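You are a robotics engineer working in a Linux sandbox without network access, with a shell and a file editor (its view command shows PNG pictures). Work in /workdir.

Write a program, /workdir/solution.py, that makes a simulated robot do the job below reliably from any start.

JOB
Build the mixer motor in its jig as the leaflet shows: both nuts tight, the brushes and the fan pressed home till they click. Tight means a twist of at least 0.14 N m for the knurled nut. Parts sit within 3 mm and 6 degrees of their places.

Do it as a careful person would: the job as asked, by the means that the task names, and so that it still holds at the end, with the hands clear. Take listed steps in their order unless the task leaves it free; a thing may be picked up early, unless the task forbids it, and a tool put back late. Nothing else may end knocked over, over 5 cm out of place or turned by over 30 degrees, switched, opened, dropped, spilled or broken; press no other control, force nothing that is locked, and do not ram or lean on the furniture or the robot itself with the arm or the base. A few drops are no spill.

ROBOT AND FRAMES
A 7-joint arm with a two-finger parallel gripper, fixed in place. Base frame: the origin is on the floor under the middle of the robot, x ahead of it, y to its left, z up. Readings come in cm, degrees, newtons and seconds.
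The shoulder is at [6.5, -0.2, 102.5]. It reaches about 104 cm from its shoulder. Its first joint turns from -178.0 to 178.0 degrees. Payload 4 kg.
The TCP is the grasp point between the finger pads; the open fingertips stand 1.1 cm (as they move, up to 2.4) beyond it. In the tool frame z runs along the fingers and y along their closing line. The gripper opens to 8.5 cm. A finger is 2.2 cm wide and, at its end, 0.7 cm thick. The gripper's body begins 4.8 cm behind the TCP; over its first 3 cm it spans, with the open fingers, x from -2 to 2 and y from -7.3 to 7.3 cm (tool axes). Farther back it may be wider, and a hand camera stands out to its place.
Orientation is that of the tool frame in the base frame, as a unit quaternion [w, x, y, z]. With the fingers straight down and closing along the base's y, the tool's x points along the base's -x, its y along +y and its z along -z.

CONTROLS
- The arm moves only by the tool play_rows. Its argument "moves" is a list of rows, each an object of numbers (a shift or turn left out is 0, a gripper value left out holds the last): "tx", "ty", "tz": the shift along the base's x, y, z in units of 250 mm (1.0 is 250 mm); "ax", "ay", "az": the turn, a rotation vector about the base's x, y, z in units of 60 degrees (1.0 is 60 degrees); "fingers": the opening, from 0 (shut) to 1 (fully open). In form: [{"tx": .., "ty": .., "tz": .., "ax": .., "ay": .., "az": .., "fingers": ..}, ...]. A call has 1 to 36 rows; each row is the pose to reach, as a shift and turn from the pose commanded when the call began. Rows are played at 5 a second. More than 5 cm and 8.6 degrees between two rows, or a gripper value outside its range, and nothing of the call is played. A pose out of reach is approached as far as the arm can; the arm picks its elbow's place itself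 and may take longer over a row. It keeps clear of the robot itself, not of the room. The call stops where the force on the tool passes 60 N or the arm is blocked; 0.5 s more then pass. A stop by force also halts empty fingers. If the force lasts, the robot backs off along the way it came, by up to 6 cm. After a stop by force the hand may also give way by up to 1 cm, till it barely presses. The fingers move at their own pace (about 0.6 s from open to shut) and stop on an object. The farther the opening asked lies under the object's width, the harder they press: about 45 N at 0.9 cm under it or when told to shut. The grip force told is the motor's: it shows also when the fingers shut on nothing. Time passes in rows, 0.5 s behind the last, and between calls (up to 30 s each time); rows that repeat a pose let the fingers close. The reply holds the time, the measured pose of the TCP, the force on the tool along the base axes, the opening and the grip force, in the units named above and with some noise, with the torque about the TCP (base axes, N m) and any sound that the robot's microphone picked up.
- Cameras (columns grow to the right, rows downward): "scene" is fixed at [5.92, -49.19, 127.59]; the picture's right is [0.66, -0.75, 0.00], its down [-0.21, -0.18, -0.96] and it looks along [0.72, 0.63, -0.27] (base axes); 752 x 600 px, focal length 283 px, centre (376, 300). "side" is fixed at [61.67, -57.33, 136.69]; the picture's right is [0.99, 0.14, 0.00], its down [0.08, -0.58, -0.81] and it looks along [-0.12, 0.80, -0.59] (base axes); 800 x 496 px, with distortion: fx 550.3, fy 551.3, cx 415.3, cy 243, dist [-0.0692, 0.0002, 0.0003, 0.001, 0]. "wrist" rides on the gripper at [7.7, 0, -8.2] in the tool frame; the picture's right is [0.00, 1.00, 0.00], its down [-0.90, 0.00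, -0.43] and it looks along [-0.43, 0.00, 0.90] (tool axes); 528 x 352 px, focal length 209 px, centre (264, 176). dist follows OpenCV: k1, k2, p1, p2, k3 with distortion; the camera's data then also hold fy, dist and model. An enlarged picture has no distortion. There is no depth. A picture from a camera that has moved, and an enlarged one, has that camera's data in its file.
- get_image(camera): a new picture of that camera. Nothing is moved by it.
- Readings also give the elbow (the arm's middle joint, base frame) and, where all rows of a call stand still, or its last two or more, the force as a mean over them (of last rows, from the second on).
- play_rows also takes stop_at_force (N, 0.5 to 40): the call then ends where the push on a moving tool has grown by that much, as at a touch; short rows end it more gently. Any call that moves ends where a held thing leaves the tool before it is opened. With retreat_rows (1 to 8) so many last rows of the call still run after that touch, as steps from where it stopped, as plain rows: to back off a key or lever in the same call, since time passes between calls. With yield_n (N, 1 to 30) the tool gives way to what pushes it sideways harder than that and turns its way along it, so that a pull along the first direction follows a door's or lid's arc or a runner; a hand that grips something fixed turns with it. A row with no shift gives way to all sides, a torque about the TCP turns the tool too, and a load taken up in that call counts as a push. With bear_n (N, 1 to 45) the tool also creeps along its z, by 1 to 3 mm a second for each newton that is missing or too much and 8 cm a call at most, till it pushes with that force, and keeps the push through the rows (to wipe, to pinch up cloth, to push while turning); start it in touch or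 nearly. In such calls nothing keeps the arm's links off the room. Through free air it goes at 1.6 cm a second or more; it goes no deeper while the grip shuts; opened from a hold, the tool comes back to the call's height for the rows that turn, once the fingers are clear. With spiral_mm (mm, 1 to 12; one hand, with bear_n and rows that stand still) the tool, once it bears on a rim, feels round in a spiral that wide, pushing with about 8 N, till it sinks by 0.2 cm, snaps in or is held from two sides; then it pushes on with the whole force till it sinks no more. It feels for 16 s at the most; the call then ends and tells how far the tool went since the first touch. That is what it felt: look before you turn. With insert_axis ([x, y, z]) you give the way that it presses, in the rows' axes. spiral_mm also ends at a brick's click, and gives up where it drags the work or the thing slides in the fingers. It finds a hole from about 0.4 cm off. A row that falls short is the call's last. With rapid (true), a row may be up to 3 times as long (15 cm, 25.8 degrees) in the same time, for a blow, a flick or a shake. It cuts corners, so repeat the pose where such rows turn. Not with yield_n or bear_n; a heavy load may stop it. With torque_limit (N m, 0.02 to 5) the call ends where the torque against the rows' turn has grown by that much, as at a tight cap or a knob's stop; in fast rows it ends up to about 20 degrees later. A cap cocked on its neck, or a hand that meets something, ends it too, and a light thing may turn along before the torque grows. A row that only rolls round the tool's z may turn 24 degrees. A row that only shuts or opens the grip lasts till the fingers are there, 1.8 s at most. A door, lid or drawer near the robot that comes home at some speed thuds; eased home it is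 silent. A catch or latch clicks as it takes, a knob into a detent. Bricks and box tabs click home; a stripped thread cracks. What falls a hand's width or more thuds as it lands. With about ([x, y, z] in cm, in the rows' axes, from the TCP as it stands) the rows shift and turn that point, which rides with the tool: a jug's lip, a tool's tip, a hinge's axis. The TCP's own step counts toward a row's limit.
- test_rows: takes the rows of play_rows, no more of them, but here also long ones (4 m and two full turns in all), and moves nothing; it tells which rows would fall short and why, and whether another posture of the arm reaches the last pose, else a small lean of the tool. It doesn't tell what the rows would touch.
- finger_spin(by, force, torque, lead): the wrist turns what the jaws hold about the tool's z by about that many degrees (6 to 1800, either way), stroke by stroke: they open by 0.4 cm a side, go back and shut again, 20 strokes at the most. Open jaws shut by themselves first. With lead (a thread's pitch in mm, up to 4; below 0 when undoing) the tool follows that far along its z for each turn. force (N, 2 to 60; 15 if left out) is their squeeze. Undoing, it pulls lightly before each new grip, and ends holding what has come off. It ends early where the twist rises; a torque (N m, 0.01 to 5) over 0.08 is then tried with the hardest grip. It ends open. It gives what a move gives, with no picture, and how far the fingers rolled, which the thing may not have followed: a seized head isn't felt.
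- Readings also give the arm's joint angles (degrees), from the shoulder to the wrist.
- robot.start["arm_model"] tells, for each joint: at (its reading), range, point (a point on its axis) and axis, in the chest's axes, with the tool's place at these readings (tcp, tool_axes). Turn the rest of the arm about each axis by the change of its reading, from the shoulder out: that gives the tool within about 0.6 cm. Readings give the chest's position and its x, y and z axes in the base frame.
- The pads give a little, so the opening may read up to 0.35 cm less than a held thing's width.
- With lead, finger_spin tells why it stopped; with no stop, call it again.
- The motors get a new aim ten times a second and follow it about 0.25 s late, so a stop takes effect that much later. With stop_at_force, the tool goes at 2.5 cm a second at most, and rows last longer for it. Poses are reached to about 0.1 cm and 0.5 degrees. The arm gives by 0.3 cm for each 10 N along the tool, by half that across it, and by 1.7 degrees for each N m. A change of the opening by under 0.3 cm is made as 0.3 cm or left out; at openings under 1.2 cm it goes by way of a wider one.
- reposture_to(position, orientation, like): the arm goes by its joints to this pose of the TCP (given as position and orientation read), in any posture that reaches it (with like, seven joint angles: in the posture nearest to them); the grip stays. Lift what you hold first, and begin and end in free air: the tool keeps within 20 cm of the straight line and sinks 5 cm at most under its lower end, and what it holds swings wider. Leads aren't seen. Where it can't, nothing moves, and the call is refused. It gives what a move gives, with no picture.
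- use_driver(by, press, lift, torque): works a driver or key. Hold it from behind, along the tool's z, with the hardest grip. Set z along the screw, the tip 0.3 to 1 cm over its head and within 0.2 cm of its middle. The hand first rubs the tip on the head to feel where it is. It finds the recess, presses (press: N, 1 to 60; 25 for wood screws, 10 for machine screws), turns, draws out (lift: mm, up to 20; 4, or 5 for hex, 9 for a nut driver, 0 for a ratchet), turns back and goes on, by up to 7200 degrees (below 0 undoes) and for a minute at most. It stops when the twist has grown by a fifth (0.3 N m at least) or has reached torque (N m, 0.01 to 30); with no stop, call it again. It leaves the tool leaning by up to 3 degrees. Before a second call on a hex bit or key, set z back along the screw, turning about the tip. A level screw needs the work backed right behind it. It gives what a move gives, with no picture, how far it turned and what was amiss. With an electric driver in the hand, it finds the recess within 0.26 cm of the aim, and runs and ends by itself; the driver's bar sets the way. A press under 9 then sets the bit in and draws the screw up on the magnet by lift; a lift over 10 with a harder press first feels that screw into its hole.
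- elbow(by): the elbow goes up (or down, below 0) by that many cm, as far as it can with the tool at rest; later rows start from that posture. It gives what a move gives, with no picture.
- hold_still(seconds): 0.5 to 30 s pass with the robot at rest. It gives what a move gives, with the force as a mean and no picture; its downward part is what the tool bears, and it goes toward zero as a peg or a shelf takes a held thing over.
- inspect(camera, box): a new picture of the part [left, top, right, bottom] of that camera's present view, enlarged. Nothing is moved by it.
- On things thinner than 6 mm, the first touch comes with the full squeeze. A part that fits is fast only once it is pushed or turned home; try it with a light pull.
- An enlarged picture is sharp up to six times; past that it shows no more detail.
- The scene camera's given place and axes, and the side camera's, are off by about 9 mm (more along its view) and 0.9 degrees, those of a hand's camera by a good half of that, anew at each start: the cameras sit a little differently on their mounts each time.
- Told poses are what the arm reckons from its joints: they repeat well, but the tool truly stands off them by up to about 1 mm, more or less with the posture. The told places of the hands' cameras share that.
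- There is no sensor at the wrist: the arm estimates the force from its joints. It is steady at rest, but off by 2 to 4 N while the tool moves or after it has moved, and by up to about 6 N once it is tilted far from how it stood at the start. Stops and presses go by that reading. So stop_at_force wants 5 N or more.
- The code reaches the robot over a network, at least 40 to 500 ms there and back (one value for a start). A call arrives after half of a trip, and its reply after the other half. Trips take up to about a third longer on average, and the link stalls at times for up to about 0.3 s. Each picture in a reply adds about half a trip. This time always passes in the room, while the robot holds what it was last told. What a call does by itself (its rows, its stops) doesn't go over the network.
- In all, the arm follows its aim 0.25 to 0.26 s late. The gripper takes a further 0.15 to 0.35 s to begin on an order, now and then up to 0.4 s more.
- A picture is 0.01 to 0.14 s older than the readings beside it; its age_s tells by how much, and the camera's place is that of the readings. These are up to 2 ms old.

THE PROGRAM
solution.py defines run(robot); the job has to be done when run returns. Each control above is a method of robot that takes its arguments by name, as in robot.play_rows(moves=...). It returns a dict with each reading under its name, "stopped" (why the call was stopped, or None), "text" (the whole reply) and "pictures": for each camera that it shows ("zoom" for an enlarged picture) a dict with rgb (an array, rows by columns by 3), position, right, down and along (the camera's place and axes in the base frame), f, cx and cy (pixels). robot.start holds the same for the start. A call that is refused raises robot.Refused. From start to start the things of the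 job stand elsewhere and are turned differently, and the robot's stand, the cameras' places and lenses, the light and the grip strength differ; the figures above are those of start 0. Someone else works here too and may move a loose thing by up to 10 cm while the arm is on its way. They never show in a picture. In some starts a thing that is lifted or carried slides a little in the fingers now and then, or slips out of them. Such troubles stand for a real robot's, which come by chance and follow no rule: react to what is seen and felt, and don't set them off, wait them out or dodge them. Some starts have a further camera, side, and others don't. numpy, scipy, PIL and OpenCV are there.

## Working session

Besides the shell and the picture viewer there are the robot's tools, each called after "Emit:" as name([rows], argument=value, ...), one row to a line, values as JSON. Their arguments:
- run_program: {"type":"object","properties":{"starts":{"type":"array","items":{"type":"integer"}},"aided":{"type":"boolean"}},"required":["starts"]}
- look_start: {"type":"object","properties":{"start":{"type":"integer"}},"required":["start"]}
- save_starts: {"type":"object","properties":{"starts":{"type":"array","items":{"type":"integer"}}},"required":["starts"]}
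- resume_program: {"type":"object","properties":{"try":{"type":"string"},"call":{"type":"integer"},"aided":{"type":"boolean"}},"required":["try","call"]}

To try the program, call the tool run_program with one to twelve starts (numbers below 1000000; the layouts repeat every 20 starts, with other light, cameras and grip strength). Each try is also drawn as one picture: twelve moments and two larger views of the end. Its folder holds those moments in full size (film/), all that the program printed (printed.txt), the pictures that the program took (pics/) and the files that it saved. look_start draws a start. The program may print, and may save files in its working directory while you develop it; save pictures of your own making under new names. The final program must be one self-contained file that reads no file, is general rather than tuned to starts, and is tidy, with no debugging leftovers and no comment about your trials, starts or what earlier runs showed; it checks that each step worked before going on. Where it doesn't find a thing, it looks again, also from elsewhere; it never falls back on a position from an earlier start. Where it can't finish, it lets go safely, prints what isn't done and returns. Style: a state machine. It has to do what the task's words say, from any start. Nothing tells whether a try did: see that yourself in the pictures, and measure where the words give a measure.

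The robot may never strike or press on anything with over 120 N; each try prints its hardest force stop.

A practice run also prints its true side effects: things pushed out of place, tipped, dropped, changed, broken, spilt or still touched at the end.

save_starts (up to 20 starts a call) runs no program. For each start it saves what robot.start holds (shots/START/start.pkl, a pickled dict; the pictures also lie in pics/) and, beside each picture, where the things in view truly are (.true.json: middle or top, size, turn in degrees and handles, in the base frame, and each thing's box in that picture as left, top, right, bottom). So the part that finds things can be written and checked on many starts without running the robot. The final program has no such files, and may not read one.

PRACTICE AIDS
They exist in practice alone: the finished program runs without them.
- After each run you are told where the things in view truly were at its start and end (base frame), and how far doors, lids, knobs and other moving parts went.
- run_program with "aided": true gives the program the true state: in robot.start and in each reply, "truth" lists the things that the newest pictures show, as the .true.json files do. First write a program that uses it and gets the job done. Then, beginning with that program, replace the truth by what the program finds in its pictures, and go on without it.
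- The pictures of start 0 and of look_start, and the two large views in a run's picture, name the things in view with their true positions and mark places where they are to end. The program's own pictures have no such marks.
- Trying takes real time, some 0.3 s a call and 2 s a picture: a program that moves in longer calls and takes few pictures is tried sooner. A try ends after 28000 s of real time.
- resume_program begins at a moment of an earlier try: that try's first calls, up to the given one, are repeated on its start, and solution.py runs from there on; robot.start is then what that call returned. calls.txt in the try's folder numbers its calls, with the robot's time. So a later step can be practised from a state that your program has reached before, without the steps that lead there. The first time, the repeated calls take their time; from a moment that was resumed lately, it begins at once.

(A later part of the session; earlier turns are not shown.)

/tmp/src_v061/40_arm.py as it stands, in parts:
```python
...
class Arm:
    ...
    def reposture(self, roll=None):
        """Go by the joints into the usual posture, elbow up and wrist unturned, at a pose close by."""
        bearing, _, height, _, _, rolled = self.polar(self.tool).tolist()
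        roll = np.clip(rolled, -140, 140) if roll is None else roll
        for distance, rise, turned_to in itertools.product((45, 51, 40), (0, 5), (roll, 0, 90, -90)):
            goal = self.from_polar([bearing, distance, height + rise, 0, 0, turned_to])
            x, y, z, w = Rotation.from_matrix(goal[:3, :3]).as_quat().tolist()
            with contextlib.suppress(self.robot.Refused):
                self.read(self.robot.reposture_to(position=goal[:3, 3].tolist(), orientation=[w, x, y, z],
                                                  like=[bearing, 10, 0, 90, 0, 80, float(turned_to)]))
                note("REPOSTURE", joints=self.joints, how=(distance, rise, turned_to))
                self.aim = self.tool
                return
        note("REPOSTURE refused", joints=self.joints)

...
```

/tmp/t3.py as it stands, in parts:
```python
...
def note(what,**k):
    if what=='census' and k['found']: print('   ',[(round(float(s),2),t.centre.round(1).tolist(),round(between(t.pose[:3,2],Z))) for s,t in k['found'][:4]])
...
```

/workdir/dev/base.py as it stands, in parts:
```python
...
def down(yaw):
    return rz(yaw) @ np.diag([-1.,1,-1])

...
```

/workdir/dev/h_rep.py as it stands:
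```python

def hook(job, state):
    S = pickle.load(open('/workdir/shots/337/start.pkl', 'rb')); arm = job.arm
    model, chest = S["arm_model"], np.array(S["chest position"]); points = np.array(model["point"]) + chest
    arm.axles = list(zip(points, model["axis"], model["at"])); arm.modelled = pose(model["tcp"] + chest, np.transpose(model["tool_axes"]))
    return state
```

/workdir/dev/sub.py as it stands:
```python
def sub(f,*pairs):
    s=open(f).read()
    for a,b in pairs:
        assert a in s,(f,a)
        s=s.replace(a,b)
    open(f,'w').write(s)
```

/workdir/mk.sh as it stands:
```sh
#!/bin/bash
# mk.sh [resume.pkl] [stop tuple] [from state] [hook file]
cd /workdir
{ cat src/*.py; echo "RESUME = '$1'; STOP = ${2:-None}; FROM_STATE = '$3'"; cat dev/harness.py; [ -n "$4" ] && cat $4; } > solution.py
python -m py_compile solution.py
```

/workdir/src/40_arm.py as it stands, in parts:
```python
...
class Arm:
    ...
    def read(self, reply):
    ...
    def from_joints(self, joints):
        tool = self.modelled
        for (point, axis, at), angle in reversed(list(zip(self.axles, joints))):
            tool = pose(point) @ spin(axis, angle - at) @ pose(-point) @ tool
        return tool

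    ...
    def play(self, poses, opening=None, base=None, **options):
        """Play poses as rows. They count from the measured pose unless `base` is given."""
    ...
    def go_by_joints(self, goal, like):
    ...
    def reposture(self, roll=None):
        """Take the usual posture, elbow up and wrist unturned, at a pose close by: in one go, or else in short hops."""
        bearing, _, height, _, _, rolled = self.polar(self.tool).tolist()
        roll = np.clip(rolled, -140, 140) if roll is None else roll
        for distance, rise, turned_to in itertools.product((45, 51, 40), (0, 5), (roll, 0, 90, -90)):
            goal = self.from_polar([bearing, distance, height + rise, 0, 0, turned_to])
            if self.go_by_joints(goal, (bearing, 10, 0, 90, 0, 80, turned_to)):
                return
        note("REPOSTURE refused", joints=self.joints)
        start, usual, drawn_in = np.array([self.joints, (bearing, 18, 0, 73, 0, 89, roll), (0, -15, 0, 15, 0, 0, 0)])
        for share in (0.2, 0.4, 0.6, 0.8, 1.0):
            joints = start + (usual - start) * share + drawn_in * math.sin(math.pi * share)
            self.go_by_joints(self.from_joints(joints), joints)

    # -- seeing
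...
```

```bash
cd /workdir && ./lg 061 335 760 900 "" 230 | head -90; ls runs/061_start335/*.pkl | sed -n '/_11_/p;/_12_/p' | head -30
```

```text
[801] == take_stock brush t=2897
[801] stock brus99.0 missing []
[801] == choose brush t=2903
[807] located brush share 0.49 at [51.7 24.03 72.9] moved [-0.11 -0.07 0.43] rot [-7.26 7.81 0.29] flat=False
[807] grasp kind=brush staging=True pitch=10 hold=[-0.91 0. 2.65] polar=[28.07 52.86 74.65 -0.36 0.6 13.91]
[809] pre-grasp brush share 0.63 at [51.7 23.99 72.9] moved [-0. -0.03 -0.] rot [0.02 -0.01 -0.06] 
[812] closed width=1.40 want=1.40 force=[0. -2. 0.1] err=[-0.01 -0.05 0.01]
[813] in hand brush share 0.57 at [51.76 23.95 72.91] moved [0.06 -0.04 0.02] rot [-0.06 -0.02 0.17] by=0.02 slid=[0. 0.02 -0.] turn=[0.02 0.03 -0.11]
[814] == set_down brush t=2949
[815] in hand brush share 0.61 at [51.75 24. 76.85] moved [0.01 0.04 3.96] rot [1.02 -1.19 0.13] by=0.07 slid=[-0.06 0. -0.01] turn=[0.03 1.64 -0.06]
[815] set down back=False at=[55.73 29.8 74.71] polar=[30.92 57.98 74.71 7.87 -0.3 89.07]
[817] in hand brush share 0.60 at [56.2 28.97 75.77] moved [4.46 4.97 -1.1] rot [11.96 -1.57 77.71] by=0.08 slid=[-0.06 0. -0.06] turn=[0.02 1.83 0.06]
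[821] in hand brush share 0.65 at [56.12 28.99 72.82] moved [-0.07 0.03 -2.93] rot [0.07 0.06 -0.64] by=0.02 slid=[-0.01 -0. 0.01] turn=[0. 0.19 0.12]
[823] == choose brush t=2964
[828] located brush share 0.49 at [56.09 28.99 72.67] moved [-0.04 0. -0.15] rot [-1.85 -1.36 0.05] flat=True
[828] grasp kind=brush staging=False pitch=0 hold=[-1.35 0. 2.69] polar=[31.39 57.91 74.66 -0. -0. -91.79]
[830] pre-grasp brush share 0.59 at [56.11 29.02 72.67] moved [0.01 0.04 -0.] rot [-0.01 -0.01 0.01] 
[832] closed width=1.40 want=1.40 force=[0. -2.8 0.9] err=[0.02 -0.02 0.02]
[833] in hand brush share 0.49 at [56.11 29.02 72.67] moved [0. 0. -0.] rot [-0.09 0.17 0.09] by=0.03 slid=[-0.02 -0.01 0.] turn=[0.01 -0. -0.14]
[835] in hand brush share 0.52 at [56.09 29.07 76.61] moved [-0.04 0.01 3.95] rot [-0.93 -0.26 0.25] by=0.09 slid=[-0.04 0. 0.09] turn=[-0.03 0.95 -0.32]
[835] placing cost=1.64 drop=0.80 polar=[55.39 50.86 88.06 -0.57 -0.95 169.32]
[837] == aim brush t=2994
[838] in hand brush share 0.67 at [35.88 42.9 85.88] moved [-20.21 13.8 9.29] rot [2.93 0.08 -75.33] by=0.12 slid=[0.07 0.01 0.02] turn=[0. -1.84 0.18]
[839] anchor x=[0.13 -0.08 -0.01 0. 0. -0.01] share=0.64
[845] aimed gap=0.20 off=[0.05 0.04 -0.01]
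[845] == plug brush t=3027
[847] give shift=0.44 score=0.55
[849] give shift=0.00 score=0.54
[854] aimed gap=0.20 off=[-0.01 -0.06 0.01]
[856] give shift=0.56 score=0.52
[858] give shift=-0.04 score=0.44
[864] aimed gap=0.20 off=[0.07 -0.06 0.05]
[866] give shift=0.44 score=0.54
[868] give shift=0.00 score=0.55
[874] aimed gap=0.20 off=[0.03 -0.06 0.08]
[876] give shift=0.60 score=0.46
[878] give shift=-0.04 score=0.43
[882] aimed gap=0.25 off=[0.03 0.03 -0.02]
[884] give shift=0.48 score=0.45
[886] give shift=0.00 score=0.42
[890] aimed gap=0.25 off=[-0.08 -0.12 -0.03]
[892] give shift=0.56 score=0.46
[894] give shift=0.00 score=0.41
[897] aimed gap=0.35 off=[-0.03 -0.06 0.01]
[899] give shift=0.36 score=0.52
runs/061_start335/s0688_11_choose.pkl
runs/061_start335/s0692_11_pick.pkl
runs/061_start335/s0692_11_plan.pkl
runs/061_start335/s0698_11_bring.pkl
runs/061_start335/s0700_11_aim.pkl
runs/061_start335/s0705_11_plug.pkl
runs/061_start335/s0714_11_pinch.pkl
runs/061_start335/s0727_11_verify.pkl
runs/061_start335/s0731_12_choose.pkl
runs/061_start335/s0735_12_pick.pkl
runs/061_start335/s0735_12_plan.pkl
runs/061_start335/s0741_12_bring.pkl
runs/061_start335/s0743_12_slipped.pkl
runs/061_start335/s0744_12_survey.pkl
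runs/061_start335/s0801_12_choose.pkl
runs/061_start335/s0801_12_take_stock.pkl
runs/061_start335/s0807_12_pick.pkl
runs/061_start335/s0807_12_plan.pkl
runs/061_start335/s0814_12_set_down.pkl
runs/061_start335/s0823_12_choose.pkl
runs/061_start335/s0828_12_pick.pkl
runs/061_start335/s0828_12_plan.pkl
runs/061_start335/s0834_12_bring.pkl
runs/061_start335/s0837_12_aim.pkl
runs/061_start335/s0845_12_plug.pkl
runs/061_start335/s0953_12_recover.pkl
runs/061_start335/s0953_12_withdraw.pkl
runs/061_start335/s0954_12_set_down.pkl
runs/061_start335/s0967_12_choose.pkl
runs/061_start335/s0972_12_pick.pkl
```

View /workdir/runs/064_start337/film.png

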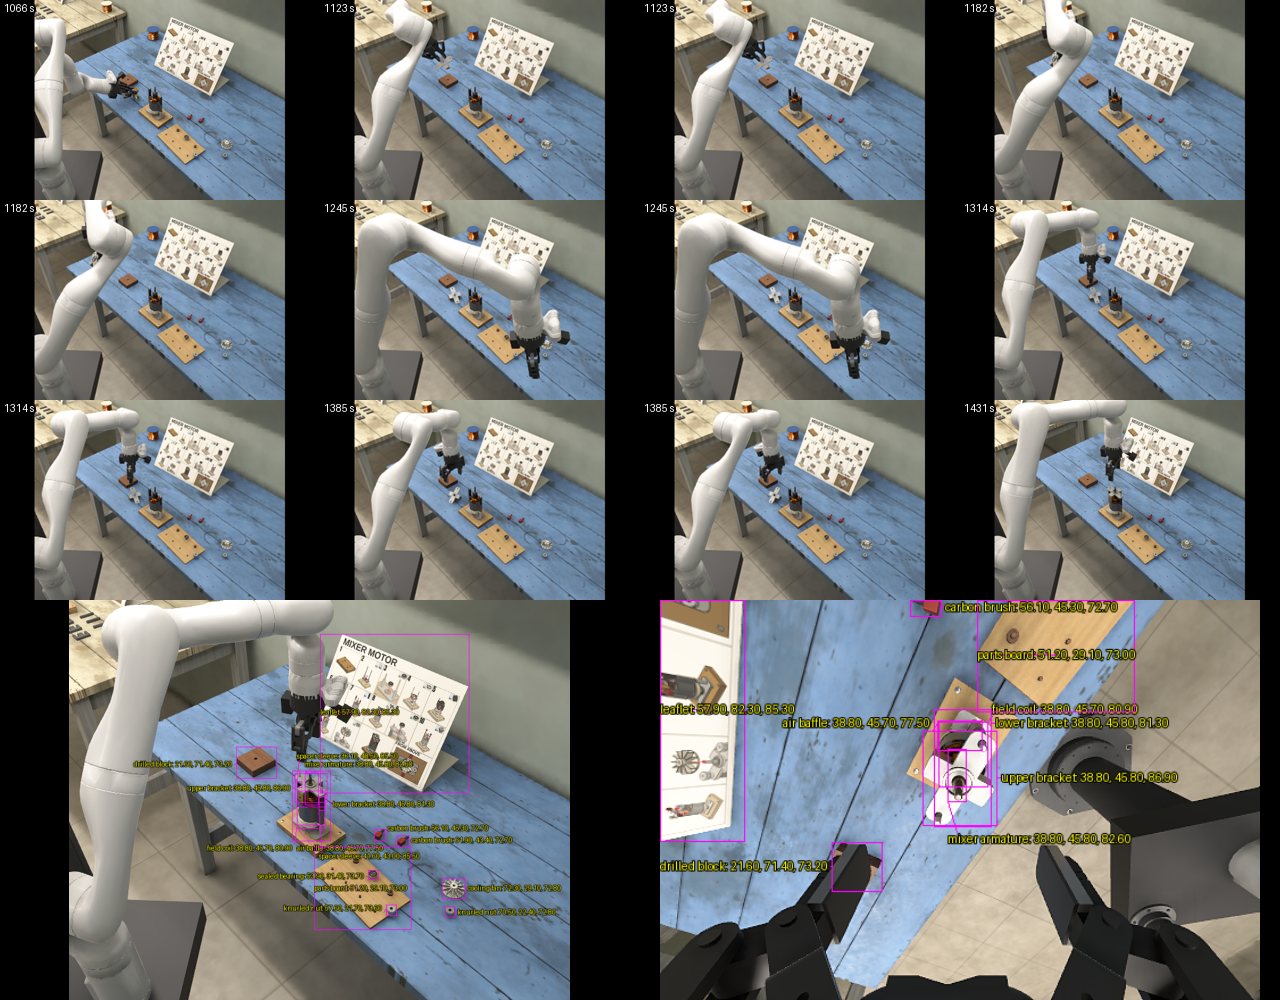

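```bash
cd /workdir && for f in $(grep -l "REPOSTURE" runs/0[456]*/log.txt); do grep -B3 "REPOSTURE" $f | grep -v "^\[[0-9]\]" | grep "==\|REPOST\|set down\|placing" | cut -c1-110 | tr '\n' '|' | cut -c1-330 | grep "REPOST" ; done | head -30
```

```text
[158] == choose lower bearing t=4|[161] REPOSTURE joints=[64.5 18.8 13.5 73.2 -4.6 88.6  4.2]|
[179] REPOSTURE joints=[58.1 18.7  4.2 72.9 -1.4 88.5 91.5] how=[45.  0. 90.]|
[150] == choose lower bracket t=293|[154] REPOSTURE joints=[39.7 18.9 15.6 73.2 -5.  88.6 -5.9] how=[ 45.     0.   -10.68]|[311] == recover lower bearing t=519|[311] == choose lower bearing t=519|[317] REPOSTURE joints=[41.9 18.7 11.1 73.1 -3.6 88.4  3.5] how=[45.    0.    0.37]|
[351] == pick sleeve t=68|[355] REPOSTURE joints=[ 70.6  18.9  -3.3  72.9   1.1  88.3 -23.2] how=[ 45.     0.   -22.52]|
[156] == recover lower bearing t=331|[156] == choose lower bearing t=331|[158] REPOSTURE joints=[53.6 18.4 10.  73.5 -3.  87.9 65.9] how=[45.   0.  63.2]|[247] == recover lower bearing t=569|[247] == choose lower bearing t=569|[252] REPOSTURE joints=[61.2 18.8 16.1 73.2 -5.  88.7  4.8] how=[45.  0.  0.]|
[411] == choose sleeve t=733|[414] REPOSTURE joints=[ 77.2  18.7   9.7  73.1  -3.2  88.5 -43.8] how=[ 45.     0.   -46.82]|
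[200] REPOSTURE joints=[ 64.9  18.8  15.7  73.2  -4.9  88.6 -55.3] how=[ 45.     0.   -59.95]|
[264] == survey field coil t=0|[266] REPOSTURE joints=[ 54.5  19.5  11.2  59.1  -3.7 101.6  90.6] how=[45.    0.   87.49]|
[179] == choose air baffle t=425|[182] REPOSTURE joints=[67.7 18.8 10.8 72.8 -3.5 88.8  3.2] how=[45.  0.  0.]|
[143] == choose lower bearing t=341|[145] REPOSTURE joints=[67.4 18.9  8.6 72.6 -2.6 88.9 70.2] how=[45.   0.  67.4]|[196] == choose air baffle t=406|[199] REPOSTURE joints=[ 68.4  18.8  13.6  73.1  -4.6  88.7 -56.1] how=[ 45.     0.   -60.21]|
[169] == verify lower bearing t=371|[174] REPOSTURE joints=[ 68.4  18.8  17.9  73.3  -5.7  88.7 -54.5] how=[ 45.     0.   -59.61]|[262] == survey air baffle t=555|[264] REPOSTURE joints=[92.6 19.2 -4.3 72.5  1.5 88.6 88.8] how=[45.  0. 90.]|
[279] == choose air baffle t=498|[285] REPOSTURE joints=[ 67.4  18.9  18.6  73.2  -6.1  88.9 -54.6] how=[ 45.     0.   -60.19]|
[2069] == slipped nut t=2721|[2070] == survey nut t=2722|[2072] REPOSTURE joints=[ 37.   18.7  15.1  73.2  -4.7  88.6 -55.3] how=[ 45.     0.   -59.92]|
[1834] == choose sleeve t=2406|[1840] REPOSTURE joints=[40.6 18.8 14.6 73.4 -4.6 88.5  4.4] how=[45.  0.  0.]|
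[1049] == choose lower bracket t=1146|[1052] REPOSTURE joints=[65.4 18.7 11.  73.1 -3.6 88.5 73.5] how=[45.    0.   70.25]|
[974] == survey lower bracket t=1257|[976] REPOSTURE joints=[93.4 18.8 12.2 73.4 -3.7 88.1 11.6] how=[45.    0.    8.01]|
[390] == survey lower bracket t=678|[392] REPOSTURE joints=[50.9 18.6 10.2 73.3 -3.2 88.2 92.9] how=[45.  0. 90.]|
[177] == choose air baffle t=361|[180] REPOSTURE joints=[ 70.7  18.8  15.3  73.3  -4.9  88.6 -55.6] how=[ 45.     0.   -60.26]|
[449] REPOSTURE joints=[66.8 18.8  0.5 72.8 -0.3 88.4  0.5] how=[45.  0.  0.]|
[195] REPOSTURE joints=[ 57.9  18.6   3.6  73.1  -1.2  88.1 -67.8] how=[ 45.     0.   -68.96]|
[613] == set_down upper bracket t=1230|[614] set down back=False at=[24.73 59.73 75.05] polar=[ 72.6   62.6   75.05 -28.4    6.69  77.85]|[617] REPOSTURE refused joints=[  33.1   38.4  -81.4   71.2 -141.4  -99.6   87.4]|[618] == set_down upper bracket t=1256|[619] set down back=False at=[24.73 59.73 75.07] polar=[ 72.6   62.59  
[613] == set_down upper bracket t=0|[614] set down back=False at=[24.52 59.84 75.07] polar=[ 72.81  62.64  75.07 -28.78   6.87  77.61]|[617] REPOSTURE refused joints=[  33.2   38.7  -81.9   71.2 -141.2  -99.8   87.5]|[619] REPOSTURE refused joints=[  62.3   19.9  -15.1   72.2 -174.9  -88.8  116. ]|[620] == set_down upper bracket
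[613] == set_down upper bracket t=0|[614] set down back=False at=[24.51 59.85 75.06] polar=[ 72.82  62.64  75.06 -29.11   6.92  77.61]|[617] REPOSTURE refused joints=[  32.2   39.8  -84.3   71.6 -140.  -100.3   86. ]|[618] REPOSTURE joints=[  40.1   26.8  -67.8   80.7 -111.7  -62.7   56.6] like=[  40.18   26.62  -67.44   80.7|[6
```

```bash
cd /workdir && python - <<'E'
exec(open('dev/sub.py').read())
sub('src/40_arm.py',('''        start, usual, drawn_in = np.array([self.joints, (bearing, 18, 0, 73, 0, 89, roll), (0, -15, 0, 15, 0, 0, 0)])
        for share in (0.2, 0.4, 0.6, 0.8, 1.0):
            joints = start + (usual - start) * share + drawn_in * math.sin(math.pi * share)
            self.go_by_joints(self.from_joints(joints), joints)
''','''        straight = (bearing, 10, 0, 100, 0, math.copysign(15, self.joints[5]), roll)
        hops = [self.go_by_joints(self.from_joints(hop), hop) for hop in np.linspace(self.joints, straight, 6)[1:]]
        if hops[-1]:
            self.play([self.from_joints(step) for step in np.linspace(straight, (bearing, 18, 0, 73, 0, 89, roll), 20)])
        note("REPOSTURE by rows", hops=hops, joints=self.joints)
'''),('''at a pose close by: in one go, or else in short hops."""''','''at a pose close by.

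        Where that can't be done in one go, the wrist is straightened and turned back in hops, and then bent down.
        """'''))
E
./mk.sh 061_start337/s0613_7_set_down.pkl "(7,'choose')" "" dev/h_rep.py
```

```text
(no output)
```

Emit:
resume_program(try="061_start337", call=613)

```text
start 337: the program ran to its end; ended at 1125 s after 45 calls; force stops 0; side effects: none; picture: runs/065_start337/film.png
truly, at the start (base frame, cm): lower bracket middle [24.8, 54.8, 80.3], turned 172.0 degrees; sealed bearing middle [50.1, 36.0, 73.7], turned -50.0 degrees; mixer armature middle [32.0, 81.8, 73.8], turned 67.0 degrees; air baffle middle [43.1, 67.3, 72.8], turned -167.0 degrees; field coil middle [8.2, 74.9, 75.6], turned 20.0 degrees; upper bracket middle [48.1, 49.5, 73.7], turned 58.0 degrees; sealed bearing middle [53.9, 31.4, 73.7], turned -50.0 degrees; spacer sleeve middle [38.1, 36.3, 74.1], turned 49.0 degrees; spacer sleeve middle [71.3, 54.9, 74.1], turned 3.0 degrees; knurled nut middle [57.6, 21.7, 73.6], turned -21.0 degrees; carbon brush middle [56.1, 45.3, 72.7], turned -33.0 degrees; knurled nut middle [70.5, 22.4, 72.8], turned -51.0 degrees; carbon brush middle [61.9, 43.4, 72.7], turned -43.0 degrees; cooling fan middle [72.3, 29.1, 72.8], turned 135.0 degrees; parts board middle [51.2, 29.1, 73.0], turned -50.0 degrees
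truly, at the end (base frame, cm): lower bracket middle [38.8, 45.8, 81.3], turned 135.0 degrees; mixer armature middle [38.8, 45.8, 82.7], turned 100.0 degrees; air baffle middle [38.8, 45.7, 77.5], turned 135.0 degrees; field coil middle [38.8, 45.7, 80.9], turned -45.0 degrees; upper bracket middle [23.8, 53.1, 73.7], turned -25.0 degrees; sealed bearing middle [53.9, 31.4, 73.7], turned -50.0 degrees; spacer sleeve middle [36.1, 48.5, 85.5], turned 135.0 degrees; spacer sleeve middle [41.5, 43.0, 85.5], turned 78.0 degrees; knurled nut middle [57.6, 21.7, 73.6], turned -21.0 degrees; carbon brush middle [56.1, 45.3, 72.7], turned -33.0 degrees; knurled nut middle [70.5, 22.4, 72.8], turned -51.0 degrees; carbon brush middle [61.9, 43.4, 72.7], turned -43.0 degrees; cooling fan middle [72.3, 29.1, 72.8], turned 135.0 degrees; drilled block middle [21.8, 71.3, 73.2], turned -45.0 degrees; parts board middle [51.2, 29.1, 73.0], turned -50.0 degrees; leaflet middle [57.9, 82.3, 85.3], turned -40.0 degrees
done 7 choose the part slipped out of the fingers
```

```bash
cd /workdir; d=$(ls -d runs/*_start337 | tail -1); echo $d; cut -c1-200 $d/log.txt | head -40
```

```text
runs/065_start337
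[613] == set_down upper bracket t=0
[614] in hand upper bracket share 0.43 at [27.27 58.28 79.1 ] moved [ 0.07 -0.03  3.9 ] rot [ 0.2  -0.02 -0.07] by=0.15 slid=[-0.1   0.01  0.07] turn=[0.17 0.09 0.21]
[614] set down back=False at=[24.51 59.85 75.06] polar=[ 72.82  62.64  75.06 -29.11   6.92  77.61]
[617] REPOSTURE refused joints=[  32.8   39.8  -84.1   71.4 -139.4 -100.6   85.9]
[618] REPOSTURE joints=[  40.7   33.6  -66.8   77.2 -111.8  -83.1   56.8] like=[  40.65   33.84  -67.28   77.12 -111.52  -83.48   56.74]
[619] REPOSTURE joints=[ 49.5  27.5 -48.9  82.6 -84.5 -65.8  27.8] like=[ 48.5   27.88 -50.46  82.84 -83.64 -66.36  27.59]
[620] REPOSTURE joints=[ 56.2  21.9 -33.8  88.9 -55.3 -49.3  -2.1] like=[ 56.35  21.92 -33.64  88.56 -55.76 -49.24  -1.57]
[621] REPOSTURE joints=[ 63.1  16.1 -18.4  94.2 -28.8 -32.2 -29.6] like=[ 64.2   15.96 -16.82  94.28 -27.88 -32.12 -30.72]
[622] REPOSTURE joints=[ 70.3  10.1  -2.1 100.   -0.8 -15.3 -58.9] like=[ 72.05  10.     0.   100.     0.   -15.   -59.88]
[623] REPOSTURE by rows hops=[1. 1. 1. 1. 1.] joints=[ 75.3  18.1   4.7  72.9  -1.2  89.3 -58.6]
[625] hand fit shares=[0.38 0.51 0.53]
[625] in hand upper bracket share 0.51 at [27.19 58.44 76.51] moved [-0.05  0.11 -2.64] rot [-91.73  -0.95 100.27] by=1.11 slid=[-0.38 -0.02 -0.25] turn=[-0.79 12.7  -1.14]
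[626] in hand upper bracket share 0.51 at [27.18 58.42 76.49] moved [-0.06  0.09 -2.66] rot [-91.65  -0.81 100.27] by=0.02 slid=[ 0.    0.   -0.01] turn=[0.08 0.07 0.04]
[626] SLID kind=upper bracket by=1.12 unsure=False
[626] set down back=False at=[26.82 57.49 78.43] polar=[ 70.1   61.14  78.43  -7.21 -46.77 -10.13]
[628] in hand upper bracket share 0.52 at [27.18 58.13 78.17] moved [ 0.04 -0.31  1.62] rot [ 80.8   22.95 -75.72] by=0.17 slid=[ 0.06  0.   -0.09] turn=[ 0.08 -0.99  0.03]
[632] in hand upper bracket share 0.55 at [27.25 58.17 75.91] moved [ 0.11  0.02 -2.29] rot [ 0.05 -0.03 -0.22] by=0.10 slid=[ 0.02  0.   -0.06] turn=[0.11 0.69 0.03]
[634] == choose upper bracket t=51
```

```bash
cd /workdir && grep -n '"brush"\|"upper bracket"' -A5 src/22_models.py | head -40; ./lg 061 335 900 3000 "give\|aimed\|pre-grasp\|closed\|hand fit" 200 | head -150
```

```text
46:    "upper bracket": [Prism(9.42, 2.5, 0.8, 2.5, 3.1), Prism(2.2, 6.4, 0.3, 2.5, 3.1)] + seat(3.1)
47-                     + [Prism(1.68, 1.7, 0.02, 0, 2.5, (0, y)) for y in (2.35, -2.35)]
48-                     + [hole(0.7, 2.5, 3.1, at) for at in STUDS],
49-    "nut": [disc(1.3, 0, 0.7), disc(1.88, 0.7, 1.6), hole(0.65, 0, 1.6)],
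50:    "brush": [Prism(1.7, 1.4, 0.1, 0, 1.4, (-0.85, 0)), Prism(1.7, 0.6, 0.02, 0.4, 1.0, (0.85, 0))],
51-    "fan": [disc(5, 0.05, 0.24), disc(1.6, 0, 1.6)]
52-           + [Prism(4.96, 0.14, 0.02, 0.24, 1.22, angle=a).shows((1,)) for a in range(0, 180, 30)]
53-           + [hole(0.64, 0, 1.6)],
54-}
55-COARSE = {"jig": 0.25, "board": 0.25, "block": 0.25, "leaflet": 0.6}
[953] TROUBLE in plug: the brush finds no way in 
[953] == recover brush t=3609
[953] == withdraw brush t=3609
[954] == set_down brush t=3615
[955] in hand brush share 0.63 at [35.92 43.01 86.03] moved [0.06 0.13 0.16] rot [-0.84 0.64 0.12] by=0.03 slid=[0.03 0. -0.02] turn=[0.01 -0.94 0.11]
[955] set down back=False at=[49.25 36.59 74.76] polar=[40.23 56.66 74.76 0.04 -1.77 -10.27]
[958] in hand brush share 0.74 at [50.09 37.1 75.2] moved [14.13 -5.92 -10.84] rot [6.58 4.53 165.13] by=0.72 slid=[-0.1 0. 0.31] turn=[-0.01 -6.06 0.08]
[959] in hand brush share 0.74 at [50.11 37.11 75.23] moved [14.15 -5.9 -10.81] rot [6.85 4.73 165.15] by=0.01 slid=[0.01 -0. -0.] turn=[0. -0.25 -0.03]
[959] SLID kind=brush by=0.73 unsure=False
[959] set down back=False at=[49.29 36.62 75.08] polar=[40.22 56.71 75.08 -1.07 -7.99 -10.23]
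[961] in hand brush share 0.72 at [50.42 37.3 75.7] moved [0.32 0.21 0.57] rot [3.01 -5.07 -0.23] by=0.01 slid=[0.01 0. -0.] turn=[-0.01 -0.21 -0.03]
[965] in hand brush share 0.69 at [50.44 37.34 72.73] moved [0.11 0.05 -3.01] rot [-0.21 0.04 -0.07] by=0.01 slid=[0. -0. -0.01] turn=[0.01 0.01 0.04]
[967] == choose brush t=3650
[972] located brush share 0.47 at [50.64 37.47 72.67] moved [0.2 0.09 -0.06] rot [-0.01 -0.56 -4.09] flat=True
[972] grasp kind=brush staging=False pitch=0 hold=[-1.35 0. 2.69] polar=[40.33 56.98 74.66 -0. -0. -14.4]
[980] in hand brush share 0.48 at [50.62 37.46 72.65] moved [-0.04 -0.01 -0.02] rot [-0.14 0.03 -0.03] by=0.03 slid=[-0.03 -0.01 -0.] turn=[0.01 -0. -0.01]
[982] in hand brush share 0.49 at [50.59 37.42 76.65] moved [-0.04 -0.03 3.99] rot [-0.12 0.08 -0.07] by=0.01 slid=[-0. 0. 0.01] turn=[0.02 -0.01 0.05]
[982] placing cost=1.67 drop=0.80 polar=[55.37 50.92 88.06 0.05 0.36 170.09]
[984] == aim brush t=3681
[985] in hand brush share 0.68 at [35.86 42.91 85.77] moved [-14.76 5.5 9.14] rot [1.84 1.67 -160.92] by=0.20 slid=[0.06 -0. 0.11] turn=[0.01 -1.6 -0.12]
[985] SLID kind=brush by=0.20 unsure=False
[986] TROUBLE in aim: the brush has slid in the fingers 
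[987] in hand brush share 0.74 at [35.88 42.92 85.78] moved [-0.03 0. 0.04] rot [0.7 -0.59 0.07] by=0.03 slid=[0.03 0. -0.02] turn=[0.01 -0.91 -0.09]
[987] placing cost=1.67 drop=0.80 polar=[55.35 51.01 88.16 0.5 2.83 169.9]
[988] == aim brush t=3696
[989] in hand brush share 0.79 at [36.11 43.09 85.42] moved [0.21 0.16 -0.36] rot [1.51 -1.11 0.33] by=0.82 slid=[-0.24 0.02 0.45] turn=[0.01 -4.67 -0.38]
[990] in hand brush share 0.79 at [36.12 43.1 85.44] moved [0.21 0.16 -0.34] rot [1.6 -1.18 0.35] by=0.00 slid=[0. -0. -0.] turn=[-0.02 -0.08 -0.03]
[990] SLID kind=brush by=0.83 unsure=False
[991] TROUBLE in aim: the brush has slid in the fingers 
[992] in hand brush share 0.81 at [36.12 43.09 85.43] moved [-0.03 -0.05 0.01] rot [0.13 0.05 -0.03] by=0.00 slid=[0. -0. 0.] turn=[-0.02 -0.07 -0.01]
[992] placing cost=1.71 drop=0.80 polar=[55.37 50.84 88.63 1.34 7.58 169.46]
[993] == aim brush t=3716
[994] in hand brush share 0.76 at [35.91 42.85 85.81] moved [-0.25 -0.28 0.38] rot [-3.26 2.89 0.04] by=0.01 slid=[0.01 0. -0.] turn=[-0.02 -0.14 -0.]
[995] anchor x=[0.08 -0.12 -0.02 0. 0. 0.07] share=0.63
[999] == plug brush t=3742
[1110] TROUBLE in plug: the brush finds no way in 
[1110] == recover brush t=4349
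[1110] == withdraw brush t=4349
[1111] == set_down brush t=4355
[1112] in hand brush share 0.75 at [35.8 42.94 86.21] moved [-0.14 0.04 0.39] rot [-1.16 1.04 -0.13] by=0.23 slid=[-0.06 -0. -0.17] turn=[-0.02 1.31 -0.]
[1112] SLID kind=brush by=0.23 unsure=False
[1112] set down back=False at=[49.39 36.69 75.17] polar=[40.21 56.83 75.17 -1.09 -6.44 -10.42]
[1115] in hand brush share 0.72 at [50.45 37.28 75.66] moved [14.61 -5.69 -10.53] rot [0.91 1.29 164.3] by=0.01 slid=[-0.01 -0. -0.] turn=[-0.03 0.03 0.13]
[1119] in hand brush share 0.69 at [50.33 37.26 72.74] moved [-0.13 -0.01 -2.88] rot [-0.41 0.84 0.41] by=0.02 slid=[0.01 -0.01 0.] turn=[-0.01 -0.34 0.12]
[1121] == choose brush t=4387
[1126] located brush share 0.46 at [50.37 37.28 72.67] moved [0.03 0.02 -0.05] rot [0.14 -0.26 -0.63] flat=True
[1126] grasp kind=brush staging=False pitch=0 hold=[-1.35 0. 2.69] polar=[40.28 56.64 74.66 -0. -0. -10.76]
[1131] in hand brush share 0.50 at [50.35 37.24 72.68] moved [0. -0.03 0.02] rot [-0.12 0.05 -0.2] by=0.02 slid=[0.01 -0. 0.] turn=[0.01 -0.02 0.21]
[1133] in hand brush share 0.48 at [50.29 37.28 76.68] moved [-0.08 0.02 4.01] rot [-0.21 0.26 -0.05] by=0.02 slid=[0.01 0. 0.01] turn=[0.02 -0.27 0.07]
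[1133] placing cost=1.67 drop=0.80 polar=[55.34 50.98 87.99 0.38 0.39 169.98]
[1135] == aim brush t=4416
[1136] in hand brush share 0.64 at [36. 42.86 85.82] moved [-14.27 5.57 9.14] rot [1.55 0.85 -164.19] by=0.19 slid=[0.05 -0. 0.11] turn=[0. -1.35 -0.09]
[1136] SLID kind=brush by=0.19 unsure=False
[1137] TROUBLE in aim: the brush has slid in the fingers 
[1138] in hand brush share 0.65 at [36.01 42.86 85.82] moved [-0.03 0. 0.02] rot [0.8 -0.64 0.03] by=0.04 slid=[0.04 0. -0.01] turn=[0.01 -1.06 -0.06]
[1138] placing cost=1.66 drop=0.80 polar=[55.32 51.06 88.09 0.81 2.75 169.86]
[1139] == aim brush t=4430
[1140] in hand brush share 0.62 at [35.78 42.87 85.93] moved [-0.26 0. 0.12] rot [-1.28 1.88 -0.04] by=0.02 slid=[0.01 0. -0.01] turn=[0.01 -0.41 0.03]
[1141] anchor x=[0.09 -0.1 -0.02 0. 0. 0.02] share=0.66
[1147] == plug brush t=4461
[1259] TROUBLE in plug: the brush finds no way in 
[1259] == recover brush t=5032
[1259] == withdraw brush t=5032
[1260] == set_down brush t=5038
[1261] in hand brush share 0.75 at [36.09 43.13 85.53] moved [0.31 0.27 -0.42] rot [-0.06 -0.38 0.58] by=0.60 slid=[-0.3 0.02 0.46] turn=[0. -0.67 -0.48]
[1262] in hand brush share 0.76 at [36.09 43.14 85.54] moved [0.31 0.27 -0.41] rot [-0.09 -0.31 0.57] by=0.01 slid=[-0. -0. 0.01] turn=[-0.03 0.08 0.]
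[1262] SLID kind=brush by=0.60 unsure=False
[1262] set down back=False at=[49.36 36.7 75.27] polar=[40.24 56.81 75.27 -0.98 -3.74 -10.54]
[1265] in hand brush share 0.68 at [50.43 37.27 75.67] moved [14.3 -5.89 -9.84] rot [-0.89 0.66 164.28] by=0.03 slid=[0.01 -0. 0.02] turn=[-0.04 -0.22 0.15]
[1269] in hand brush share 0.68 at [50.46 37.28 72.71] moved [0.06 -0.01 -2.94] rot [0.14 0.12 0.] by=0.01 slid=[0.01 -0.01 -0.] turn=[-0.01 -0.16 0.08]
[1271] == choose brush t=5072
[1276] located brush share 0.43 at [51.05 37.65 72.67] moved [0.6 0.39 0.05] rot [0.18 -0.18 -0.76] flat=True
[1276] grasp kind=brush staging=False pitch=0 hold=[-1.35 0. 2.69] polar=[40.13 57.39 74.66 -0. -0. -10.82]
[1281] in hand brush share 0.50 at [51.05 37.66 72.69] moved [0.01 0.02 0.02] rot [-0.14 -0.01 -0.18] by=0.02 slid=[0.01 0. 0.] turn=[0.01 -0.02 0.27]
[1283] in hand brush share 0.51 at [51.07 37.61 76.57] moved [0.02 -0.05 3.9] rot [0.52 -1.14 -0.05] by=0.11 slid=[-0.05 -0. 0.1] turn=[0.01 1.29 0.13]
[1283] placing cost=1.67 drop=0.80 polar=[55.36 50.9 88.06 -0.09 -1.05 170.1]
[1285] == aim brush t=5102
[1286] in hand brush share 0.59 at [35.86 42.94 85.92] moved [-15.2 5.35 9.3] rot [1.59 1.32 -164.06] by=0.04 slid=[-0. -0. 0.04] turn=[0.02 -0.05 -0.14]
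[1287] anchor x=[0.09 -0.12 -0.02 0. 0. 0.02] share=0.71
[1293] == plug brush t=5132
[1404] TROUBLE in plug: the brush finds no way in 
[1404] == recover brush t=5675
[1404] == withdraw brush t=5675
[1405] == set_down brush t=5680
[1406] in hand brush share 0.56 at [35.76 42.95 86.03] moved [-0.14 0.11 0.14] rot [0.06 0.41 0.09] by=0.00 slid=[-0. 0. -0.] turn=[0.02 -0.03 -0.03]
[1406] set down back=False at=[49.29 36.63 74.8] polar=[40.23 56.72 74.8 0.02 0.98 -9.97]
[1409] in hand brush share 0.49 at [50.44 37.25 75.69] moved [14.64 -5.7 -10.32] rot [0.13 -0.56 164.69] by=0.03 slid=[-0.02 -0. -0.02] turn=[0.01 0.21 0.09]
[1413] in hand brush share 0.55 at [50.39 37.25 72.72] moved [-0.06 0.03 -2.91] rot [-0.35 0.15 0.08] by=0.02 slid=[0. -0. 0.01] turn=[-0.01 -0.16 0.03]
[1415] == choose brush t=5704
[1420] located brush share 0.48 at [50.33 37.22 72.67] moved [-0.03 -0.03 -0.04] rot [-0.26 0.11 0.46] flat=True
[1420] grasp kind=brush staging=False pitch=0 hold=[-1.35 0. 2.69] polar=[40.25 56.56 74.66 -0. -0. -10.01]
[1428] in hand brush share 0.50 at [50.36 37.17 72.67] moved [0.04 -0.04 0.01] rot [-0.05 0.06 -0.29] by=0.02 slid=[-0.02 -0.01 -0.] turn=[-0. -0.01 0.34]
[1430] in hand brush share 0.51 at [50.37 37.23 76.64] moved [0.04 0.07 3.97] rot [-0.19 0.33 -0.01] by=0.01 slid=[0.01 -0. -0.01] turn=[0.01 -0.33 0.08]
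[1430] placing cost=1.68 drop=0.80 polar=[55.34 51.04 87.97 0.17 0.03 170.2]
[1432] == aim brush t=5730
[1433] in hand brush share 0.69 at [35.84 42.81 85.84] moved [-14.55 5.6 9.19] rot [1.51 0.66 -164.54] by=0.20 slid=[0.05 -0. 0.11] turn=[-0. -1.52 -0.16]
[1433] SLID kind=brush by=0.20 unsure=False
[1434] TROUBLE in aim: the brush has slid in the fingers 
[1435] in hand brush share 0.71 at [35.94 42.86 85.82] moved [0.07 0.06 -0.01] rot [0.45 -0.3 -0.01] by=0.02 slid=[0.02 -0. -0.01] turn=[-0. -0.57 0.]
[1435] placing cost=1.67 drop=0.80 polar=[55.33 51.11 88.07 0.53 2.09 170.05]
[1436] == aim brush t=5744
[1437] in hand brush share 0.64 at [35.85 42.86 85.97] moved [-0.11 0.01 0.14] rot [-0.56 1.45 -0.05] by=0.03 slid=[0.02 -0. -0.] turn=[-0.01 -0.6 0.09]
[1438] anchor x=[0.05 -0.11 -0.02 0. -0. 0.04] share=0.66
[1442] == plug brush t=5768
[1554] TROUBLE in plug: the brush finds no way in 
[1554] == recover brush t=6400
[1554] == withdraw brush t=6400
[1555] == set_down brush t=6406
[1556] in hand brush share 0.78 at [35.98 43.11 85.59] moved [0.11 0.23 -0.36] rot [0.23 -0.07 0.51] by=0.48 slid=[-0.22 0.02 0.32] turn=[0.01 -1.28 -0.58]
[1556] SLID kind=brush by=0.48 unsure=False
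[1556] set down back=False at=[49.25 36.62 75.1] polar=[40.25 56.68 75.1 -0.88 -3.94 -10.4]
[1559] in hand brush share 0.66 at [50.33 37.24 75.5] moved [14.31 -5.9 -10.12] rot [-0.48 0.11 163.94] by=0.16 slid=[0.02 -0. 0.13] turn=[-0.05 -0.61 0.15]
[1559] SLID kind=brush by=0.16 unsure=False
[1559] set down back=False at=[49.23 36.6 75.23] polar=[40.25 56.65 75.23 -0.93 -4.55 -10.25]
[1561] in hand brush share 0.69 at [50.47 37.33 75.71] moved [0.15 0.1 0.25] rot [0.68 -0.22 0.49] by=0.01 slid=[0.01 0. -0.] turn=[-0.03 -0.15 -0.06]
[1565] in hand brush share 0.66 at [50.42 37.34 72.65] moved [-0.06 0.02 -3.04] rot [-0.72 0.07 0.06] by=0.02 slid=[0.01 -0. -0.01] turn=[-0.01 -0.23 0.01]
[1567] == choose brush t=6441
[1572] located brush share 0.45 at [50.59 37.28 72.67] moved [0.13 -0. 0.05] rot [0.3 -0.11 3.31] flat=True
[1572] grasp kind=brush staging=False pitch=0 hold=[-1.35 0. 2.69] polar=[40.05 56.79 74.66 -0. -0. -6.65]
[1580] in hand brush share 0.49 at [50.58 37.32 72.66] moved [-0.01 0.03 -0.] rot [-0.04 0.13 -0.19] by=0.02 slid=[-0. 0. 0.] turn=[0.02 -0.02 0.24]
[1582] in hand brush share 0.49 at [50.51 37.27 76.63] moved [-0.06 -0.05 3.97] rot [0.58 -0.82 -0.01] by=0.11 slid=[-0.05 -0. 0.1] turn=[0. 1.1 0.04]
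[1582] placing cost=1.66 drop=0.80 polar=[55.38 50.84 88.1 -0.53 -1.27 169.65]
[1584] == aim brush t=6471
[1585] in hand brush share 0.66 at [35.89 42.85 85.9] moved [-14.63 5.6 9.28] rot [3.08 3.19 -168.28] by=0.14 slid=[0.08 -0. 0.04] turn=[0. -2.03 -0.09]
[1586] anchor x=[0.05 -0.12 -0.02 0. -0. 0.02] share=0.71
[1592] == plug brush t=6501
[1706] TROUBLE in plug: the brush finds no way in 
[1706] == recover brush t=7118
[1706] == withdraw brush t=7118
[1707] == set_down brush t=7126
[1708] in hand brush share 0.73 at [35.72 42.86 85.92] moved [-0.23 0.01 0.06] rot [-0.41 0.17 0.09] by=0.04 slid=[0.04 0. -0.03] turn=[0. -1.1 -0.01]
[1708] set down back=False at=[49.24 36.59 74.8] polar=[40.23 56.66 74.8 -0.05 -1.81 -10.34]
[1711] in hand brush share 0.72 at [50.19 37.1 75.26] moved [14.46 -5.79 -10.61] rot [21.43 16.89 162.45] by=1.20 slid=[0.48 0. 0.18] turn=[-0.05 -20.29 0.19]
[1712] in hand brush share 0.72 at [50.19 37.11 75.28] moved [14.46 -5.78 -10.59] rot [21.45 16.91 162.45] by=0.00 slid=[0. -0. -0.] turn=[-0. -0.03 -0.]
[1712] SLID kind=brush by=1.20 unsure=True
[1712] set down back=False at=[48.8 36.34 74.82] polar=[40.33 56.15 74.82 -3.66 -21.81 -10.29]
[1714] in hand brush share 0.73 at [50.43 37.22 75.81] moved [0.28 0.11 0.59] rot [10.2 -17.81 0.73] by=0.00 slid=[-0. 0. -0.] turn=[0.01 0. -0.01]
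[1714] SLID kind=brush by=0.00 unsure=True
[1718] in hand brush share 0.70 at [50.38 37.29 72.71] moved [-0.03 0.11 -3.05] rot [-0.08 0.07 -0.13] by=0.01 slid=[-0. -0. -0.] turn=[0.02 0.01 0.03]
[1718] SLID kind=brush by=0.00 unsure=True
[1720] == choose brush t=7163
[1725] located brush share 0.48 at [50.51 37.36 72.67] moved [0.16 0.07 -0.04] rot [0.03 0.08 -0.72] flat=True
[1725] grasp kind=brush staging=False pitch=0 hold=[-1.35 0. 2.69] polar=[40.25 56.79 74.66 -0. -0. -10.76]
[1730] in hand brush share 0.50 at [50.47 37.36 72.67] moved [-0.01 0.02 0.] rot [-0.16 0.03 -0.38] by=0.03 slid=[0.01 0.01 0.] turn=[0. -0.02 0.41]
[1732] in hand brush share 0.51 at [50.45 37.24 76.57] moved [-0.03 -0.12 3.9] rot [0.3 -0.77 -0.08] by=0.11 slid=[-0.04 -0. 0.1] turn=[0.01 0.96 0.11]
[1732] placing cost=1.66 drop=0.80 polar=[55.37 50.8 88.13 0.1 -0.92 169.84]
[1733] STOP play_rows stopped in row 25: the held thing left the tool; the commanded pose is now the measured one
[1733] HEARD ['heard: thud']
[1733] LOST width=0.31 asked=0.40 at=[41.52 41.54 88.13] text=stopped in row 25: the held thing left the tool; the commanded pose is now the measured one heard=['thud']
[1733] TROUBLE in bring: the part slipped out of the fingers 
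```

```bash
cd /workdir && for f in runs/05[2-9]*/log.txt runs/06[01]*/log.txt; do awk -v f=$f '/== plug/{on=1;n=0;s=""} on&&/give/{n++; split($3,a,"="); if(n<9) s=s" "a[2]} on&&/== (pinch|recover|slipped)/{on=0; print f, $3, n, s}' $f; done
```

```text
runs/052_start101/log.txt pinch 8  0.44 0.00 0.52 0.00 -0.04 0.36 0.28 0.36
runs/052_start101/log.txt pinch 2  0.04 0.04
runs/052_start104/log.txt pinch 3  0.04 0.44 0.00
runs/052_start104/log.txt pinch 3  0.00 0.32 -0.04
runs/052_start105/log.txt pinch 3  0.00 0.40 -0.04
runs/052_start105/log.txt pinch 9  0.64 0.00 0.64 -0.04 0.52 -0.04 0.04 0.40
runs/052_start106/log.txt pinch 3  0.12 0.40 -0.04
runs/052_start106/log.txt pinch 13  0.48 0.00 0.48 -0.04 0.68 0.00 0.48 0.00
runs/052_start110/log.txt pinch 10  0.32 -0.04 0.44 0.00 0.44 0.00 0.16 0.48
runs/052_start110/log.txt pinch 8  0.36 0.00 0.40 -0.04 0.00 0.32 0.32 0.32
runs/052_start111/log.txt pinch 3  0.04 0.28 0.04
runs/052_start111/log.txt pinch 4  -0.04 0.48 0.36 -0.04
runs/052_start112/log.txt pinch 5  0.44 -0.04 -0.04 0.28 0.00
runs/052_start112/log.txt pinch 3  0.12 0.16 0.04
runs/052_start113/log.txt pinch 4  0.08 0.36 0.32 0.32
runs/052_start113/log.txt pinch 9  0.36 -0.04 0.44 -0.04 0.28 0.00 0.04 0.40
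runs/052_start114/log.txt pinch 12  0.60 0.00 0.60 0.00 0.48 0.00 0.68 0.00
runs/052_start114/log.txt pinch 4  -0.04 0.40 0.20 0.16
runs/052_start118/log.txt pinch 3  0.08 0.40 0.04
runs/052_start118/log.txt pinch 5  0.60 -0.04 0.08 0.52 0.00
runs/054_start200/log.txt pinch 3  0.00 0.36 -0.04
runs/054_start200/log.txt pinch 6  0.52 -0.04 0.20 0.52 0.36 0.24
runs/054_start201/log.txt pinch 5  0.28 -0.60 0.40 0.40 0.40
runs/054_start201/log.txt pinch 8  0.44 -0.04 0.48 -0.04 0.08 0.40 0.52 0.32
runs/054_start202/log.txt pinch 3  0.16 0.44 0.00
runs/054_start202/log.txt pinch 8  0.36 -0.04 0.40 0.00 -0.04 0.44 0.28 0.32
runs/054_start203/log.txt pinch 11  0.32 -0.08 0.44 -0.04 0.36 -0.08 0.36 -0.08
runs/054_start203/log.txt pinch 4  0.04 0.44 0.40 0.28
runs/054_start204/log.txt pinch 5  0.40 0.00 0.04 0.44 0.04
runs/054_start204/log.txt pinch 4  0.16 0.44 0.28 0.24
runs/054_start206/log.txt pinch 3  0.04 0.44 0.00
runs/054_start206/log.txt pinch 3  0.00 0.24 -0.04
runs/054_start207/log.txt pinch 2  0.08 0.04
runs/054_start207/log.txt pinch 8  0.40 -0.04 0.44 0.00 0.00 0.36 0.32 0.32
runs/054_start208/log.txt pinch 6  0.32 -0.04 0.04 0.40 0.28 0.08
runs/054_start208/log.txt pinch 2  0.04 0.12
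runs/054_start215/log.txt pinch 8  0.44 0.00 0.64 -0.04 0.08 0.36 0.36 0.40
runs/054_start215/log.txt pinch 3  0.12 0.32 -0.04
runs/054_start216/log.txt pinch 4  0.24 0.52 0.40 0.44
runs/054_start216/log.txt pinch 3  0.04 0.32 0.08
runs/060_start307/log.txt pinch 6  0.40 -0.04 0.04 0.40 0.40 0.04
runs/060_start314/log.txt pinch 6  0.60 0.00 0.04 0.48 0.40 0.24
runs/060_start314/log.txt pinch 4  0.08 0.24 0.28 0.32
runs/061_start322/log.txt pinch 3  0.08 0.20 -0.04
runs/061_start322/log.txt recover 26  0.56 -0.04 0.44 0.00 0.52 -0.04 0.48 0.00
runs/061_start322/log.txt pinch 6  0.36 0.00 0.28 0.72 0.72 0.60
runs/061_start325/log.txt pinch 3  -0.04 0.32 0.00
runs/061_start325/log.txt pinch 3  0.20 0.48 0.08
runs/061_start331/log.txt pinch 5  0.48 -0.04 0.04 0.32 0.00
runs/061_start331/log.txt pinch 4  0.20 0.44 0.44 0.40
runs/061_start332/log.txt pinch 3  0.00 0.28 0.00
runs/061_start332/log.txt pinch 6  0.44 -0.04 0.28 0.68 0.56 0.12
runs/061_start333/log.txt pinch 3  0.08 0.36 0.00
runs/061_start333/log.txt pinch 2  0.12 0.16
runs/061_start335/log.txt pinch 3  0.04 0.40 0.00
runs/061_start335/log.txt recover 26  0.44 0.00 0.56 -0.04 0.44 0.00 0.60 -0.04
runs/061_start335/log.txt recover 26  1.12 0.12 1.00 0.08 1.04 0.08 1.12 0.16
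runs/061_start335/log.txt recover 26  0.52 -0.04 0.64 -0.04 0.40 -0.04 0.68 -0.04
runs/061_start335/log.txt recover 26  0.68 -0.04 0.44 -0.04 0.32 0.00 0.64 -0.04
runs/061_start335/log.txt recover 26  0.56 -0.08 0.60 -0.08 0.40 -0.04 0.64 -0.04
runs/061_start335/log.txt recover 26  0.40 -0.04 0.44 -0.04 0.28 -0.04 0.52 -0.04
runs/061_start335/log.txt pinch 12  0.40 -0.04 0.44 -0.04 0.36 -0.04 0.48 0.00
runs/061_start336/log.txt pinch 2  0.00 -0.04
runs/061_start336/log.txt pinch 4  0.24 0.44 0.32 0.32
runs/061_start338/log.txt pinch 3  0.08 0.24 0.04
runs/061_start338/log.txt pinch 3  -0.08 0.32 -0.08
runs/061_start339/log.txt pinch 2  0.00 0.00
runs/061_start339/log.txt pinch 5  0.36 0.00 0.08 0.40 0.24
```

Emit:
save_starts(starts=[335])

```text
shots/335: start.pkl, pics/000_scene.true.json, pics/000_wrist.true.json, pics/000_side.true.json
```

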